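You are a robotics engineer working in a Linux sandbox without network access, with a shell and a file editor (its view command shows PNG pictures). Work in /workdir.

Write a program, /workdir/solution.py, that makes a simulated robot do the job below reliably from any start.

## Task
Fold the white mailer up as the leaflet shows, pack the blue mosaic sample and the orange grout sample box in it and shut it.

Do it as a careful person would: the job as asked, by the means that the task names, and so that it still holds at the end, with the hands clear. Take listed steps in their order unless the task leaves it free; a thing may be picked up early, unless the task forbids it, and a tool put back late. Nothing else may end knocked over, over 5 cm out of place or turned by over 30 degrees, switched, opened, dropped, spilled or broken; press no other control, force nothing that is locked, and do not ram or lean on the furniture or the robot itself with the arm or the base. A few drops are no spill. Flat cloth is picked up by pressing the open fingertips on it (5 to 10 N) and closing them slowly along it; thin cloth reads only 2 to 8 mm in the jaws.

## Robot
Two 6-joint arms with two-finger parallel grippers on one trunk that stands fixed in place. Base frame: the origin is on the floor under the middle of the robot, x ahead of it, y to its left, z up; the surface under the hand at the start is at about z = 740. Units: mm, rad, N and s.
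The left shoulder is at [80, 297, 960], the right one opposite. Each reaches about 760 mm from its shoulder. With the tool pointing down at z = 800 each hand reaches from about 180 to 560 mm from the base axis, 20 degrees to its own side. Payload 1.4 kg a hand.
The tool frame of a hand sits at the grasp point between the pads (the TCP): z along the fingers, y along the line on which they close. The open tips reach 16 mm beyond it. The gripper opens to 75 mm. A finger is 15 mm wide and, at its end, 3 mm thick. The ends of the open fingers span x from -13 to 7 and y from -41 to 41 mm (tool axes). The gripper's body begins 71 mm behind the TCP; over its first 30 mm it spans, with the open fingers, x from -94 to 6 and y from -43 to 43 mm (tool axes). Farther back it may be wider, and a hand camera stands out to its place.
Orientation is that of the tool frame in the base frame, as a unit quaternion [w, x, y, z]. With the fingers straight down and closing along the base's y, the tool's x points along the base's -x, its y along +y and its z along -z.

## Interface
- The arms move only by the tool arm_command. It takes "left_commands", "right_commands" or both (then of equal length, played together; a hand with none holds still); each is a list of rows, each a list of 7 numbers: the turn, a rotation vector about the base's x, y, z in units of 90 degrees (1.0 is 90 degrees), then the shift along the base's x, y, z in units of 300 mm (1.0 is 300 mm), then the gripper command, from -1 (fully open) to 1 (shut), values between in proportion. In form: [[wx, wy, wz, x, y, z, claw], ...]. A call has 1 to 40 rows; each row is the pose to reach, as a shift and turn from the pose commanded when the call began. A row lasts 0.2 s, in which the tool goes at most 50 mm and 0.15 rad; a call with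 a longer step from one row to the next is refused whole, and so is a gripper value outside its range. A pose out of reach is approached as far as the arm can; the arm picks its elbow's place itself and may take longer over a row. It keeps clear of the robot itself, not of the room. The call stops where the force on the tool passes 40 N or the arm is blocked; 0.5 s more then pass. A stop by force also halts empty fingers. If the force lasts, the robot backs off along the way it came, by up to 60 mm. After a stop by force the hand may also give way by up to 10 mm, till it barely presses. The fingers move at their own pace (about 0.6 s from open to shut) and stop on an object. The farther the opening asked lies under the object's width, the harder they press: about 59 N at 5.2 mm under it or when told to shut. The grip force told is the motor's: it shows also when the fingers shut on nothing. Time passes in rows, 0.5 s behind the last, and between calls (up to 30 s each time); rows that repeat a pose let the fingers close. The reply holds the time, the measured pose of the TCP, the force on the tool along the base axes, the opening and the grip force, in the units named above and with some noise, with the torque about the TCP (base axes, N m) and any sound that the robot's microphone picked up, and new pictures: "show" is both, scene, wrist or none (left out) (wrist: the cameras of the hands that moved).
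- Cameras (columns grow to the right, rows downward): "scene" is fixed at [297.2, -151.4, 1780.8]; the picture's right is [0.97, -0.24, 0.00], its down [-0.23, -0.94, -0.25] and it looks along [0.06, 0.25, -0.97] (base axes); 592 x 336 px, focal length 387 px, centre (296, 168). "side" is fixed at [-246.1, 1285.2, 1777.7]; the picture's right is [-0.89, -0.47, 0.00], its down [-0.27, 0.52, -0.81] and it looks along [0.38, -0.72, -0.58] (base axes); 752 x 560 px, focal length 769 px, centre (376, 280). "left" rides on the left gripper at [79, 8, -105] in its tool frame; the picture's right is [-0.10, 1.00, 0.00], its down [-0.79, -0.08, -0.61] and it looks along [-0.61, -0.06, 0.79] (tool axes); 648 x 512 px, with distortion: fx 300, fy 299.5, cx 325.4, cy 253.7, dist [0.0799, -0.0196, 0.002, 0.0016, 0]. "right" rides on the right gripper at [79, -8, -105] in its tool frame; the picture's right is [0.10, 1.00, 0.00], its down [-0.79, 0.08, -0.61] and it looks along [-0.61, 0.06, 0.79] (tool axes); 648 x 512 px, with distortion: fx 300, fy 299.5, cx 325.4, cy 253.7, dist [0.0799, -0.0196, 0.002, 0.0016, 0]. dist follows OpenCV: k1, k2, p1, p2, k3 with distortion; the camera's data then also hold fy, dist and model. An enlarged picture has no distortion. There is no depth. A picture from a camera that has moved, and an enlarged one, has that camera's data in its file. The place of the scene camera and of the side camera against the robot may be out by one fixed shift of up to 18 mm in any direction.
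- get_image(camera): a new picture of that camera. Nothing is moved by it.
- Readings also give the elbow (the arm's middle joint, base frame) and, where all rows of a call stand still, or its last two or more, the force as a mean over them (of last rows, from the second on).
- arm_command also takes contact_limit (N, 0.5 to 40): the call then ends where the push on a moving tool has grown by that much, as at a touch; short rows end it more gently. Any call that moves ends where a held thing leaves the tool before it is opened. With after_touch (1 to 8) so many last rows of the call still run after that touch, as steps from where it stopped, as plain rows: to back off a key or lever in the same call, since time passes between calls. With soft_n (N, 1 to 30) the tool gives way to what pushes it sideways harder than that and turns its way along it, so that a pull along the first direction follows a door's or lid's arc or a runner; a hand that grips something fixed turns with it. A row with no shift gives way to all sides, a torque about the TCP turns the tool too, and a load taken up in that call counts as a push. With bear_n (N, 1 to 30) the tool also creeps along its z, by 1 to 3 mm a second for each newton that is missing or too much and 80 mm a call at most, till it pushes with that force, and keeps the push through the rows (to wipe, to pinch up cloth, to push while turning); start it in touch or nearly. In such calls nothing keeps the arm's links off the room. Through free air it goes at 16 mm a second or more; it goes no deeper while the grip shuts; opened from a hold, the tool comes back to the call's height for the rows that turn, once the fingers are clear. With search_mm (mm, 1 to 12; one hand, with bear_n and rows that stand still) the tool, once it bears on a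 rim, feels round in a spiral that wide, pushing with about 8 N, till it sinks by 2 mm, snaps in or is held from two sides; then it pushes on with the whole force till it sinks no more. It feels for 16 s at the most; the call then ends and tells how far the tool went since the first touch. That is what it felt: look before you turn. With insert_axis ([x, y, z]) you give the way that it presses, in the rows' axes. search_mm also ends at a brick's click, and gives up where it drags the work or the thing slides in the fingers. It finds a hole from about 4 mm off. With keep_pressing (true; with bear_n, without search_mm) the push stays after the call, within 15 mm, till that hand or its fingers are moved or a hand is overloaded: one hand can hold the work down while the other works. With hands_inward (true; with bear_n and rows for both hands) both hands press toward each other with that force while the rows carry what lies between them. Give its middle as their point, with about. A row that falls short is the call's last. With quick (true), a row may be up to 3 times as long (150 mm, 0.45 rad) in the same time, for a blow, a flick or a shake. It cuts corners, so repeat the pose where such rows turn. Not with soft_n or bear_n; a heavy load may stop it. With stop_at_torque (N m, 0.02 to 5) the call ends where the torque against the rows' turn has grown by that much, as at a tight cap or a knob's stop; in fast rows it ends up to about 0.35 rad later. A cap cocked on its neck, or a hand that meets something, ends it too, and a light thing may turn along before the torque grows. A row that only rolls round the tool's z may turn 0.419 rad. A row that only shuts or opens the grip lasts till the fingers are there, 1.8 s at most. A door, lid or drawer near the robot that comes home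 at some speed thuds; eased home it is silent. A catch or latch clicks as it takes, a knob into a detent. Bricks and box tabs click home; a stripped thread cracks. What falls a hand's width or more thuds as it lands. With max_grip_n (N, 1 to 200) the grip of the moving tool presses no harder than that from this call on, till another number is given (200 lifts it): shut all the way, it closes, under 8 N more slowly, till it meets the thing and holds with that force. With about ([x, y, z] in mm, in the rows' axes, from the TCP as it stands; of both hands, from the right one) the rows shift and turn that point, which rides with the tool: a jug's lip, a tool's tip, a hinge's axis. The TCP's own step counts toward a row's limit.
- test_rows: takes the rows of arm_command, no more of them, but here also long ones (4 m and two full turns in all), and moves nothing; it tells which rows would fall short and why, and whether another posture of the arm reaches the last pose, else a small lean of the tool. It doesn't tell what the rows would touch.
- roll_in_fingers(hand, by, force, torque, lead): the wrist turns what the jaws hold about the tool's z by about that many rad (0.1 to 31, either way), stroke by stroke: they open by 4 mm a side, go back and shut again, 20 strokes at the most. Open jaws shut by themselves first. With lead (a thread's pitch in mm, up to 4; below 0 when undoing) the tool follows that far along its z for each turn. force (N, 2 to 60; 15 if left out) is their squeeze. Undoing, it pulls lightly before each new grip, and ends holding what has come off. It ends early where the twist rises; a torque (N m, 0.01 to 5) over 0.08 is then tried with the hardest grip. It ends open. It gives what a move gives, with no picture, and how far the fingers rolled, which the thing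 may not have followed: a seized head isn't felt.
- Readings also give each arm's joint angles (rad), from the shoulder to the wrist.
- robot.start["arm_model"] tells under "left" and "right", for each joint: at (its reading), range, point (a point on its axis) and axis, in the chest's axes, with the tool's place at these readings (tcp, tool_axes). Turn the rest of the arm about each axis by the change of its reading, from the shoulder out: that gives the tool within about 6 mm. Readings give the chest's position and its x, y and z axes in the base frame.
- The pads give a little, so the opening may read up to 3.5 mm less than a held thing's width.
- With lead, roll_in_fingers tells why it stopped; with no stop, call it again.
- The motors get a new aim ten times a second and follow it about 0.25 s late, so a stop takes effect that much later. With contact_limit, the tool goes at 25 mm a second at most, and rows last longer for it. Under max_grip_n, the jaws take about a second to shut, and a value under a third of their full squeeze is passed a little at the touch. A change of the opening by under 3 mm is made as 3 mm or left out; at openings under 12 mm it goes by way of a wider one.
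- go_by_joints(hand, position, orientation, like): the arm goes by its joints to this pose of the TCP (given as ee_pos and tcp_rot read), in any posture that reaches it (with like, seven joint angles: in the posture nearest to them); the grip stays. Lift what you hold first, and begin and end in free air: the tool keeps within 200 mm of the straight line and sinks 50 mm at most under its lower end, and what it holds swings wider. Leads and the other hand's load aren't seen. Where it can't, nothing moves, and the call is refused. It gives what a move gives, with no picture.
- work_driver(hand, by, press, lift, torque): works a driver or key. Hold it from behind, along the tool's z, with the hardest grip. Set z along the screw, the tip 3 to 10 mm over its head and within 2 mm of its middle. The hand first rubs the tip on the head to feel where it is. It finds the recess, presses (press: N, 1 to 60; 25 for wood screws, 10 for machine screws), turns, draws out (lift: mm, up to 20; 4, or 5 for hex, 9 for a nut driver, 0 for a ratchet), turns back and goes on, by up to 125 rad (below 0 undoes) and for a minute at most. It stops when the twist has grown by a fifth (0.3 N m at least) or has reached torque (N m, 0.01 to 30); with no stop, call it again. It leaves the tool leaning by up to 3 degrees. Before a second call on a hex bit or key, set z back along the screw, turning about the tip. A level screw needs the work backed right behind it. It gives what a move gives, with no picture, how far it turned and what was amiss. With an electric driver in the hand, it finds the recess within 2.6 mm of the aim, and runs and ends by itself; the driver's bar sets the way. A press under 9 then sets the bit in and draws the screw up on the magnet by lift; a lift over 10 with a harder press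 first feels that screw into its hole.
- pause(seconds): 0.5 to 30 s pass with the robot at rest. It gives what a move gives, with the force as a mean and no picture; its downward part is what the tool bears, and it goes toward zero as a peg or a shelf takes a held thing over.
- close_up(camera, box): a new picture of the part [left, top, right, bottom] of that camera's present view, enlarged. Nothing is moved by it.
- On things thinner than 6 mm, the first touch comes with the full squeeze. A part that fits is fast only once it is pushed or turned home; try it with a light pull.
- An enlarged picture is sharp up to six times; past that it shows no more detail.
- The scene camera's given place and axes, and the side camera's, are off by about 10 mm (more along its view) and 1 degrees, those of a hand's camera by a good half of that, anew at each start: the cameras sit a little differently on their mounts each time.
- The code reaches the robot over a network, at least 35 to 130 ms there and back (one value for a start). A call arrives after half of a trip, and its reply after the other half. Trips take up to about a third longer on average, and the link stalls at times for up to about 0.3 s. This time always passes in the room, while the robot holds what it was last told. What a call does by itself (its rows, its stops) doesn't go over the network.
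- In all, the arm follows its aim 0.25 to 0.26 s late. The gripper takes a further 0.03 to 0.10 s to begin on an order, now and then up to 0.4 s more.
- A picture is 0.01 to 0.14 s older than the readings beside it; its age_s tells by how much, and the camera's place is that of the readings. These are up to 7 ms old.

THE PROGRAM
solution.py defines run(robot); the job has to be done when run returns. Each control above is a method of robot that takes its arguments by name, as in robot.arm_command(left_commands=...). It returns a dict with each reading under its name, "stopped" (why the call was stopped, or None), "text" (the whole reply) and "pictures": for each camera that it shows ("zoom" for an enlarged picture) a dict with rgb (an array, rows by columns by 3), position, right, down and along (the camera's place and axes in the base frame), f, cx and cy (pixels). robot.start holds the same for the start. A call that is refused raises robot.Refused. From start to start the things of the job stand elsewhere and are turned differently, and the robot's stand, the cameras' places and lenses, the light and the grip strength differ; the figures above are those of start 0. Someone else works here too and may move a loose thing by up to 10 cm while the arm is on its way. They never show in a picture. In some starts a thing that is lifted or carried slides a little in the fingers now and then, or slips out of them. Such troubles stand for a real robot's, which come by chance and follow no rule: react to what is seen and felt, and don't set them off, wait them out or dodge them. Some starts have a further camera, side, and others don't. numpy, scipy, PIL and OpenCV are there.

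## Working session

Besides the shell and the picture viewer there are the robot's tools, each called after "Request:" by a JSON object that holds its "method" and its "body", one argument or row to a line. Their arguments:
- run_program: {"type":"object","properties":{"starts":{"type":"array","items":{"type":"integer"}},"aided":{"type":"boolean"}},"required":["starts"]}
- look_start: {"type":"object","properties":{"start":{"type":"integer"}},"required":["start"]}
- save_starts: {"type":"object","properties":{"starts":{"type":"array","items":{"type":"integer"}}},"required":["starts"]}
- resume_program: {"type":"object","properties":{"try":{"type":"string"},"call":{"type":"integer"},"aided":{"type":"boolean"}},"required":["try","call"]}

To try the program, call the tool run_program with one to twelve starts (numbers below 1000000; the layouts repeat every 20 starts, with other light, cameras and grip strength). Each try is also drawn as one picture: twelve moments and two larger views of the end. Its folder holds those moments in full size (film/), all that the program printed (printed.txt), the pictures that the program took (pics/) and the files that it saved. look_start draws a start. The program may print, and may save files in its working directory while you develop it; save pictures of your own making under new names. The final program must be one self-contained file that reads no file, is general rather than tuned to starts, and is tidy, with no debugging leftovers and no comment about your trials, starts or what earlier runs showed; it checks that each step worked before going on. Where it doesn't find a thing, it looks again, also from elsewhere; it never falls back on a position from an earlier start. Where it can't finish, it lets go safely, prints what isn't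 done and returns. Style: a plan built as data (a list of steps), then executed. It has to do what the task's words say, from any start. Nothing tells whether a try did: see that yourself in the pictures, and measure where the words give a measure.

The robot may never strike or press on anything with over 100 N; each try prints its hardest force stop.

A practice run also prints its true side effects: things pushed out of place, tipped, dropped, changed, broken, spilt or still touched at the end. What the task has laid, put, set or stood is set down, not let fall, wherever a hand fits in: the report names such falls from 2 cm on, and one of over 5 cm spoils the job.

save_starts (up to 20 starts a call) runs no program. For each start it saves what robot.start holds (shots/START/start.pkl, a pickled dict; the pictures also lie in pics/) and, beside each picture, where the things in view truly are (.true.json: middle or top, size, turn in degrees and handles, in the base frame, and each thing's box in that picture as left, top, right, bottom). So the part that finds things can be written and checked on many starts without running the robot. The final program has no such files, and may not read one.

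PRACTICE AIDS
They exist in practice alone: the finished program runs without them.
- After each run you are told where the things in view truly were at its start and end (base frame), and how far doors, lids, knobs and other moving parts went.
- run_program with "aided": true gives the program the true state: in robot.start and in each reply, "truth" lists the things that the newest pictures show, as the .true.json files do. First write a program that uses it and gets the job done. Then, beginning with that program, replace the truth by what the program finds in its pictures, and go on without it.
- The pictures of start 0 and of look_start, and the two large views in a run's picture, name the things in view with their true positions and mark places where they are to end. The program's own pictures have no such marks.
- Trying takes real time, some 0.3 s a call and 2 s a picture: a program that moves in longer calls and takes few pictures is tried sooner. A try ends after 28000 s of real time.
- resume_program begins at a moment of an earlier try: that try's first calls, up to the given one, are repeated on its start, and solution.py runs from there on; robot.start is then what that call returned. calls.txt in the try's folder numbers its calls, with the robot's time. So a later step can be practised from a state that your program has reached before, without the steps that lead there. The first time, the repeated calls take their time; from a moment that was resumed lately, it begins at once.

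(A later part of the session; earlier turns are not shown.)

```bash
cd /workdir/dev; wc -l *.py *.sh; cat mk3.sh final.sh ov.sh lg.sh
```

```text
   171 box.py
   134 calib.py
   299 close.py
   128 core.py
   105 dev2.py
    84 dev3.py
    30 dp.py
    22 draw.py
    48 dry2.py
    54 dry3.py
    45 ev.py
   197 eyes.py
   486 folds.py
     1 head.py
   182 job.py
    26 mock.py
    12 mont.py
    14 ortho.py
    24 pl.py
   100 plan.py
    26 plan0.py
   231 rig.py
   330 see.py
    18 sv.py
    28 vis.py
     8 wr.py
     2 x1.py
    20 x2.py
    18 x3.py
     2 final.sh
     2 last.sh
     3 lg.sh
     7 mk2.sh
     7 mk3.sh
     2 o.sh
     2 oc.sh
     3 ov.sh
  2871 total
#!/bin/bash
# mk3.sh 'extra python line' [state.pkl]
cd /workdir/dev; cat core.py vis.py rig.py calib.py box.py see.py job.py eyes.py folds.py close.py plan.py dev3.py > /workdir/solution.py; echo "$1" >> /workdir/solution.py
if [ -n "$2" ]; then python3 -c "
import sys,base64,zlib,pickle
b=open('$2','rb').read(); print('resume at call',pickle.loads(b)['n'],file=sys.stderr); print('STATE=%r'%base64.b64encode(zlib.compress(b)))" >> /workdir/solution.py; fi
python3 -m py_compile /workdir/solution.py
#!/bin/bash
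cd /workdir/dev; cat head.py core.py vis.py rig.py calib.py box.py see.py job.py eyes.py folds.py close.py plan.py | grep -v '#dev$' > /workdir/solution.py; python3 -m py_compile /workdir/solution.py
#!/bin/bash
# ov.sh NNN : overview of troubles in a run
for d in /workdir/runs/$1_start*; do echo "== ${d##*_}"; awk '/^STEP/{k=$2; next} /^(   choose|[0-9]+ |BIAS|misfit| )/{next} /heard: click/{next} {print "  "k": "substr($0,1,'${2:-170}')}' $d/out.txt | uniq -c | sed 's/^ *//' | head -${3:-14}; done
#!/bin/bash
# lg.sh RUN_startN from to [lines]
awk '/^STEP '$2' /{p=1} /^STEP '$3' /{p=0} p' /workdir/runs/$1/out.txt | sed 's/ rot \[[^]]*\]//; s/ rd \[[^]]*\]//; s/(array(\[//; s/\]), / /; s/  */ /g; s/\[ /[/g' | grep -v "^[0-9]* T [-0-9. ,]* 0) $" | cut -c1-190 | head -${4:-70}
```

```bash
cd /workdir/dev; cat core.py rig.py
```

```text
import math
import re
from collections import namedtuple
from contextlib import suppress
from itertools import product
import numpy as np
import cv2
from scipy.ndimage import map_coordinates
from scipy.spatial.distance import cdist
from scipy.spatial.transform import Rotation

# ---------------------------------------------------------------- geometry

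def vec(*a):
    return np.array(a, float)


def unit(v):
    v = np.asarray(v, float)
    return v / np.linalg.norm(v)


def cross(a, b):
    return vec(a[1] * b[2] - a[2] * b[1], a[2] * b[0] - a[0] * b[2], a[0] * b[1] - a[1] * b[0])


def rot(w):
    return cv2.Rodrigues(np.asarray(w, float))[0]


def rotvec(R):
    return Rotation.from_matrix(R).as_rotvec()


def rx(deg):
    return rot([math.radians(deg), 0, 0])


def ry(deg):
    return rot([0, math.radians(deg), 0])


def rz(deg):
    return rot([0, 0, math.radians(deg)])


def sind(deg):
    return math.sin(math.radians(deg))


def cosd(deg):
    return math.cos(math.radians(deg))


def frame(z, x):
    """Tool axes with the fingers along z and the camera's side toward x."""
    z = unit(z)
    x = unit(np.asarray(x, float) - z * np.dot(x, z))
    return np.column_stack([x, cross(z, x), z])


# ---------------------------------------------------------------- the arms

TIP = 16.0
TABLE = 740.0
SHOULDER = {"left": vec(60, 300, 960), "right": vec(60, -300, 960)}
Q_MIN = vec(-2.58, -1.535, 0.40, -1.535, -1.535, -2.059)
Q_MAX = vec(2.58, 2.059, 3.054, 1.535, 1.535, 2.059)
FLANGE = np.array([[0, 0, 1.0], [0, 1, 0], [-1, 0, 0]])
STIFFNESS = vec(80, 80, 80, 10, 10, 10)
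DEAD_BAND = vec(0.0045, 0.014, 0.011, 0.009, 0.009, 0.007)
SAG = vec(0, -0.003, 0, -0.002, -0.001, 0)


def chain(side, q):
    """Fingertip, tool axes, and each joint's point and axis."""
    R = rot([0, 0, q[0]])
    across = R[:, 1]
    shoulder = SHOULDER[side] + 20 * R[:, 0]
    elbow = shoulder + R @ rot([0, q[1], 0]) @ vec(0, 0, 264)
    wrist = elbow + R @ rot([0, q[1] + q[2] - math.pi / 2, 0]) @ vec(245, 0, 60)
    R = R @ rot([0, q[1] + q[2] + q[3] - math.pi / 2, 0])
    centre, yaw_axis = wrist + 74 * R[:, 0], R[:, 2]
    R = R @ rot([0, 0, q[4]]) @ rot([q[5], 0, 0]) @ FLANGE
    points = np.array([SHOULDER[side], shoulder, elbow, wrist, centre, centre])
    axes = np.array([vec(0, 0, 1), across, across, across, yaw_axis, R[:, 2]])
    return centre + R @ vec(44, 0, 166.3 + TIP), R, points, axes


def solve(side, tip, R):
    """Joint angles that put the fingertip there, or None."""
    w = tip - R @ vec(44, 0, 166.3 + TIP) - SHOULDER[side]
    q1 = math.atan2(w[1], w[0])
    local = rot([0, 0, -q1]) @ R
    q5 = math.asin(np.clip(local[1, 2], -1, 1))
    pitch = math.atan2(-local[2, 2], local[0, 2])
    r, h = math.hypot(w[0], w[1]) - 20 - 74 * math.cos(pitch), w[2] + 74 * math.sin(pitch)
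    fore = math.hypot(245, 60)
    c = (r * r + h * h - 264 ** 2 - fore ** 2) / (2 * 264 * fore)
    if abs(c) > 1:
        return None
    bend = math.acos(c)
    q2 = math.atan2(r, h) - math.atan2(fore * math.sin(bend), 264 + fore * math.cos(bend))
    q3 = bend + math.atan2(60, 245)
    q4 = (pitch - q2 - q3 + 1.5 * math.pi) % (2 * math.pi) - math.pi
    roll = (rot([0, pitch, 0]) @ rot([0, 0, q5])).T @ local @ FLANGE.T
    return vec(q1, q2, q3, q4, q5, math.atan2(roll[2, 1], roll[1, 1]))


def slack(q):
    """How far (rad) a posture is from the nearest joint limit."""
    return -9.0 if q is None else min((q - Q_MIN).min(), (Q_MAX - q).min())


def jacobian(side, q):
    tip, _, points, axes = chain(side, q)
    return np.vstack([np.cross(axes, tip - points).T, axes.T])


def gravity_torque(side, q):
    tip, R, P, A = chain(side, q)
    centres = np.array([(P[1] + P[2]) / 2, (P[2] + P[3]) / 2, (P[3] + P[4]) / 2, P[4], tip + R @ vec(-40, 0, -100)])
    weights = vec(1.47, 0.98, 0.47, 0.4, 0.72) * 9.81e-3
    torque = np.zeros(6)
    for j in range(1, 6):
        arm = weights[j - 1:] @ (centres[j - 1:] - P[j])
        torque[j] = arm[0] * A[j][1] - arm[1] * A[j][0]
    return torque


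# ---------------------------------------------------------------- the hands

WIDE = 75.0
ERROR_PRIOR = vec(*[0] * 12, 0.6e-3, 1e-3, 10e-3, 3e-3, 0, 0, 0, 0, -0.006)
ERROR_SIGMA = vec(0.02, 0.02, 0.02, 0.05, 0.05, 0.06, 6, 6, 6, 0.008, 0.008, 0.008,
                  0.5e-3, 1e-3, 3e-3, 3e-3, 2, 2, 1.5, 0.003, 0.003)
PLAY = vec(0.0025, 0.0006, 0, 0, 0.0012, 0.001)
FLEX = vec(0.06, 0.06, 0.07, 0.08, 0.06, 0.06)


def rows_between(side, q0, q1):
    """How many rows a straight way in the joints needs."""
    fastest = 0
    poses = [chain(side, q0 + (q1 - q0) * t)[:2] for t in np.linspace(0, 1, 9 if np.abs(q1 - q0).max() > 0.1 else 2)]
    for (p0, R0), (p1, R1) in zip(poses, poses[1:]):
        shift = np.linalg.norm(p1 - p0 - TIP * (R1 - R0)[:, 2])
        fastest = max(fastest, shift / 44, np.linalg.norm(rotvec(R1 @ R0.T)) / 0.135)
    return max(1, math.ceil(fastest * (len(poses) - 1)))


class Hand:
    """One arm: its readings, what it was last told, and how its readings err."""

    def __init__(self, side, start):
        self.side = side
        self.error = ERROR_PRIOR.copy()
        self.read(start)
        self.aim = self.q.copy()
        self.way = np.zeros(6)
        self.jaws = min(self.gap, WIDE)
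        self.push = np.zeros(6)
        self.goal = self.pose()
        self.pic, (tip, R, _, _) = start["pictures"][side], chain(side, self.q)
        self.mount = R.T @ (self.pic["position"] - tip), R.T @ axes_of(self.pic)

    def read(self, reply):
        j, s = reply[self.side + "_joint angles"], (-1 if self.side == "left" else 1)
        q = vec(s * j[0], j[1], j[3], j[4], -s * (j[5] - math.pi / 2), s * j[6])
        self.q = q
        self.gap = reply[self.side + "_finger_gap"]
        self.grip = reply[self.side + "_grip_force"]
        self.force = np.array(reply[self.side + "_ft_force"], float)

    def drift(self, q, error):
        return error[:6] + vec(0, *error[12:16], 0) * gravity_torque(self.side, q)

    def model(self, q, give, error):
        """True fingertip pose for these motor angles."""
        tip, R, _, _ = chain(self.side, q + self.drift(q, error) - give)
        tilt, foot = rot([*error[19:21], 0]), SHOULDER[self.side]
        return foot + error[16:19] + tilt @ (tip - foot), tilt @ R

    def lean(self):
        """How far the links trail their motors, by play and by bending under a push."""
        lag = self.aim - self.q
        return PLAY * np.tanh(lag / 0.003) + FLEX * (lag - np.clip(lag, SAG - DEAD_BAND, SAG + DEAD_BAND))

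    def pose(self):
        return self.model(self.q, self.lean(), self.error)

    def felt(self):
        """The force with which the fingertip pushes, as the joints' lag shows it."""
        A = jacobian(self.side, self.q)[:3].T / 1000 / (STIFFNESS * DEAD_BAND)[:, None]
        return np.linalg.solve(A.T @ A + 0.01 * np.eye(3), A.T @ ((self.aim - self.q - SAG) / DEAD_BAND))

    def is_free(self):
        return not self.push.any() and (self.grip < 2 or self.gap < 0.8)

    def lens(self, error):
        return self.mount[0] + error[6:9], rot(error[9:12]) @ self.mount[1]

    def camera(self):
        (tip, R), (p, C) = self.pose(), self.lens(self.error)
        return tip + R @ p, R @ C

    def posture(self, tip, R):
        """Motor angles for a true fingertip pose, or None."""
        tilt, foot = rot([*self.error[19:21], 0]), SHOULDER[self.side]
        q = solve(self.side, foot + tilt.T @ (tip - foot - self.error[16:19]), tilt.T @ R)
        return None if q is None else q - self.drift(q, self.error)

    def rows(self, aims):
        """Rows of an arm command for a list of (joint aim, jaws)."""
        (p0, R0, _, _), rows = chain(self.side, self.aim), []
        for q, jaws in aims:
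            p, R, _, _ = chain(self.side, q)
            shift = p - p0 - TIP * (R - R0)[:, 2]
            rows.append(np.r_[rotvec(R @ R0.T) / (math.pi / 2), shift / 300, np.clip(1 - 2 * jaws / WIDE, -1, 1)].tolist())
        return rows


class Trouble(Exception):
    """Something did not go as meant."""


class Halt(Trouble):
    """A move was cut off."""


class Rig:
    """Both hands, moved along true fingertip paths in spite of soft, sticky joints."""

    def __init__(self, robot):
        self.robot = robot
        self.reply, self.clicks = robot.start, 0
        self.hands = {side: Hand(side, robot.start) for side in SHOULDER}

    def call(self, name, **args):
        try:
            self.reply = getattr(self.robot, name)(**args)
        except self.robot.Refused as refusal:
            raise Trouble("a call was refused: %s" % refusal)
        self.clicks += sum(line.count("click") for line in self.reply["text"].splitlines() if line.startswith("heard"))
        if "left_ee_pos" in self.reply:
            for hand in self.hands.values():
                hand.read(self.reply)
        return self.reply

    def send(self, aims, tries=5, **options):
        """Plays lists of (joint aim, jaws), one for each moving hand; a row that falls short or card that slides off does not end them."""
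        count = max(len(a) for a in aims.values())
        aims = {s: a + [a[-1]] * (count - len(a)) for s, a in aims.items()}
        steps = {s: [] for s in aims}
        last = {s: self.hands[s].aim for s in aims}
        for k in range(count):
            parts = max(rows_between(s, last[s], a[k][0]) for s, a in aims.items())
            for s, a in aims.items():
                steps[s] += [(last[s] + (a[k][0] - last[s]) * (i + 1) / parts, a[k][1]) for i in range(parts)]
                last[s] = a[k][0]
        total = len(next(iter(steps.values())))
        for first in range(0, total, 40):
            args = {s + "_commands": self.hands[s].rows(a[first:first + 40]) for s, a in steps.items()}
            reply = self.call("arm_command", **args, **(options if first + 40 >= total else {}))
            halted = reply["stopped"] or next((line for line in reply["text"].splitlines() if "short by" in line), None)
            for s, a in steps.items():
                hand = self.hands[s]
                hand.aim, hand.jaws = a[first:first + 40][-1]
                if halted:
                    hand.aim = hand.q.copy()
            if halted:
                short, row = "short by" in halted, re.search(r"row (\d+)", halted)
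                if tries and (short or "left the tool" in halted):
                    done = min(first + int(row[1]) - (not short), total - 1) if row else first
                    return self.send({s: a[done:] for s, a in steps.items()}, tries - 1, **options)
                if short and all(np.linalg.norm(self.hands[s].pose()[0] - self.hands[s].goal[0]) < 25 for s in steps):
                    return
                for s in steps:
                    self.hands[s].goal, self.hands[s].push = self.hands[s].pose(), np.zeros(6)
                raise Halt(halted)

    def aims_along(self, side, stops, step=30.0, turn=7.0):
        """Joint aims through stops (tip, axes, jaws, push); None keeps the last value."""
        hand = self.hands[side]
        (tip0, R0), jaws, push0 = hand.goal, hand.jaws, hand.push
        q0, out = hand.q, []
        for stop in stops:
            tip, R, jaws, push = [b if a is None else a for a, b in zip([*stop, None, None, None], (tip0, R0, jaws, push0))]
            push, w = np.r_[push, 0, 0, 0, 0, 0][:6], rotvec(R @ R0.T)
            n = max(1, math.ceil(np.linalg.norm(tip - tip0) / step), math.ceil(math.degrees(np.linalg.norm(w)) / turn),
                    math.ceil(np.linalg.norm((push - push0)[:3]) / 4))
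            for t in np.arange(1, n + 1) / n:
                q = hand.posture(tip0 + t * (tip - tip0), rot(t * w) @ R0)
                if slack(q) < 0:
                    raise Trouble("the %s hand cannot reach %s" % (side, np.round(tip)))
                hand.way = np.clip(hand.way + (q - q0) / 0.0015, -1, 1)
                free = q + SAG + (DEAD_BAND + PLAY) * hand.way
                lead = jacobian(side, q).T @ (push0 + t * (push - push0)) / 1000 * (1 + FLEX) / STIFFNESS
                out.append((np.clip(off_trunk(side, free + lead, jaws, min(27, 15 + 200 * np.abs(lead).max())), Q_MIN, Q_MAX), jaws))
                q0 = q
            tip0, R0, push0 = tip, R, push
        hand.goal, hand.push = (tip0, R0), push0
        return out

    def move(self, paths, step=30.0, turn=7.0, rest=1, **options):
        aims = {s: self.aims_along(s, stops, step, turn) for s, stops in paths.items()}
        self.send({s: a + [a[-1]] * rest for s, a in aims.items()}, **options)

    def swing(self, side, postures, jaws=None, **options):
        """Goes by the joints through these postures, in free air."""
        hand, aims = self.hands[side], []
        for q0, q in zip([hand.q, *postures], postures):
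            hand.way = np.clip((q - q0) / 0.0015, -1, 1)
            aims.append((q + SAG + DEAD_BAND * hand.way, hand.jaws if jaws is None else jaws))
        hand.goal, hand.push = hand.model(postures[-1], PLAY * hand.way, hand.error), np.zeros(6)
        self.send({side: aims + aims[-1:]}, **options)

    def settle(self, *sides, within=1.2, tries=3):
        """Trims the aim of free hands till their tips stand at the goal."""
        for _ in range(tries):
            aims = {}
            for s in sides:
                hand = self.hands[s]
                if np.linalg.norm(hand.pose()[0] - hand.goal[0]) < within:
                    continue
                miss = hand.posture(*hand.goal) - hand.posture(*hand.pose())
                way = np.sign(miss) * (np.abs(miss) * np.linalg.norm(jacobian(s, hand.q)[:3], axis=0) > 0.4)
                lead = way * np.maximum(way * (hand.aim - hand.q), 0.8 * DEAD_BAND + way * SAG)
                hand.way = np.where(way == 0, hand.way, way)
                aims[s] = [(np.clip(np.where(way == 0, hand.aim, hand.q + miss + lead), Q_MIN, Q_MAX), hand.jaws)] * 2
            if not aims:
                return
            self.send(aims)

    def track(self, side, stops, most=8.0, **options):
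        """Goes through the stops one by one, and pushes harder, by most newtons at most, where the tip falls behind."""
        hand, extra = self.hands[side], np.zeros(6)
        for tip, R, jaws, push in stops:
            self.move({side: [(tip, R, jaws, np.r_[push, 0, 0, 0][:6] + extra)]}, **{"rest": 0, **options})
            J = jacobian(side, hand.q)[:3]
            extra[:3] += np.linalg.solve(J / STIFFNESS @ J.T / 1000 + 0.8 * np.eye(3), hand.goal[0] - hand.pose()[0])
            extra *= most / max(most, np.linalg.norm(extra))
            self.peek("track %s" % np.round(extra[:3], 1), side)  #dev

    def anchor(self, side):
        """Takes the place where the hand stands as its goal."""
        hand = self.hands[side]
        hand.goal, hand.way = hand.pose(), np.zeros(6)

    def touch(self, side, way, far, force=5.0, step=1.5):
        """Feels along way till the tip meets something; returns whether it did."""
        hand = self.hands[side]
        start, R = hand.goal
        for k in range(1, int(far / step) + 1):
            before = hand.pose()[0]
            self.move({side: [(start + way * step * k, R)]}, rest=0)
            if k > 1 and hand.felt() @ way > force and (hand.pose()[0] - before) @ way < 0.5 * step:
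                self.anchor(side)
                return True
        return False
```

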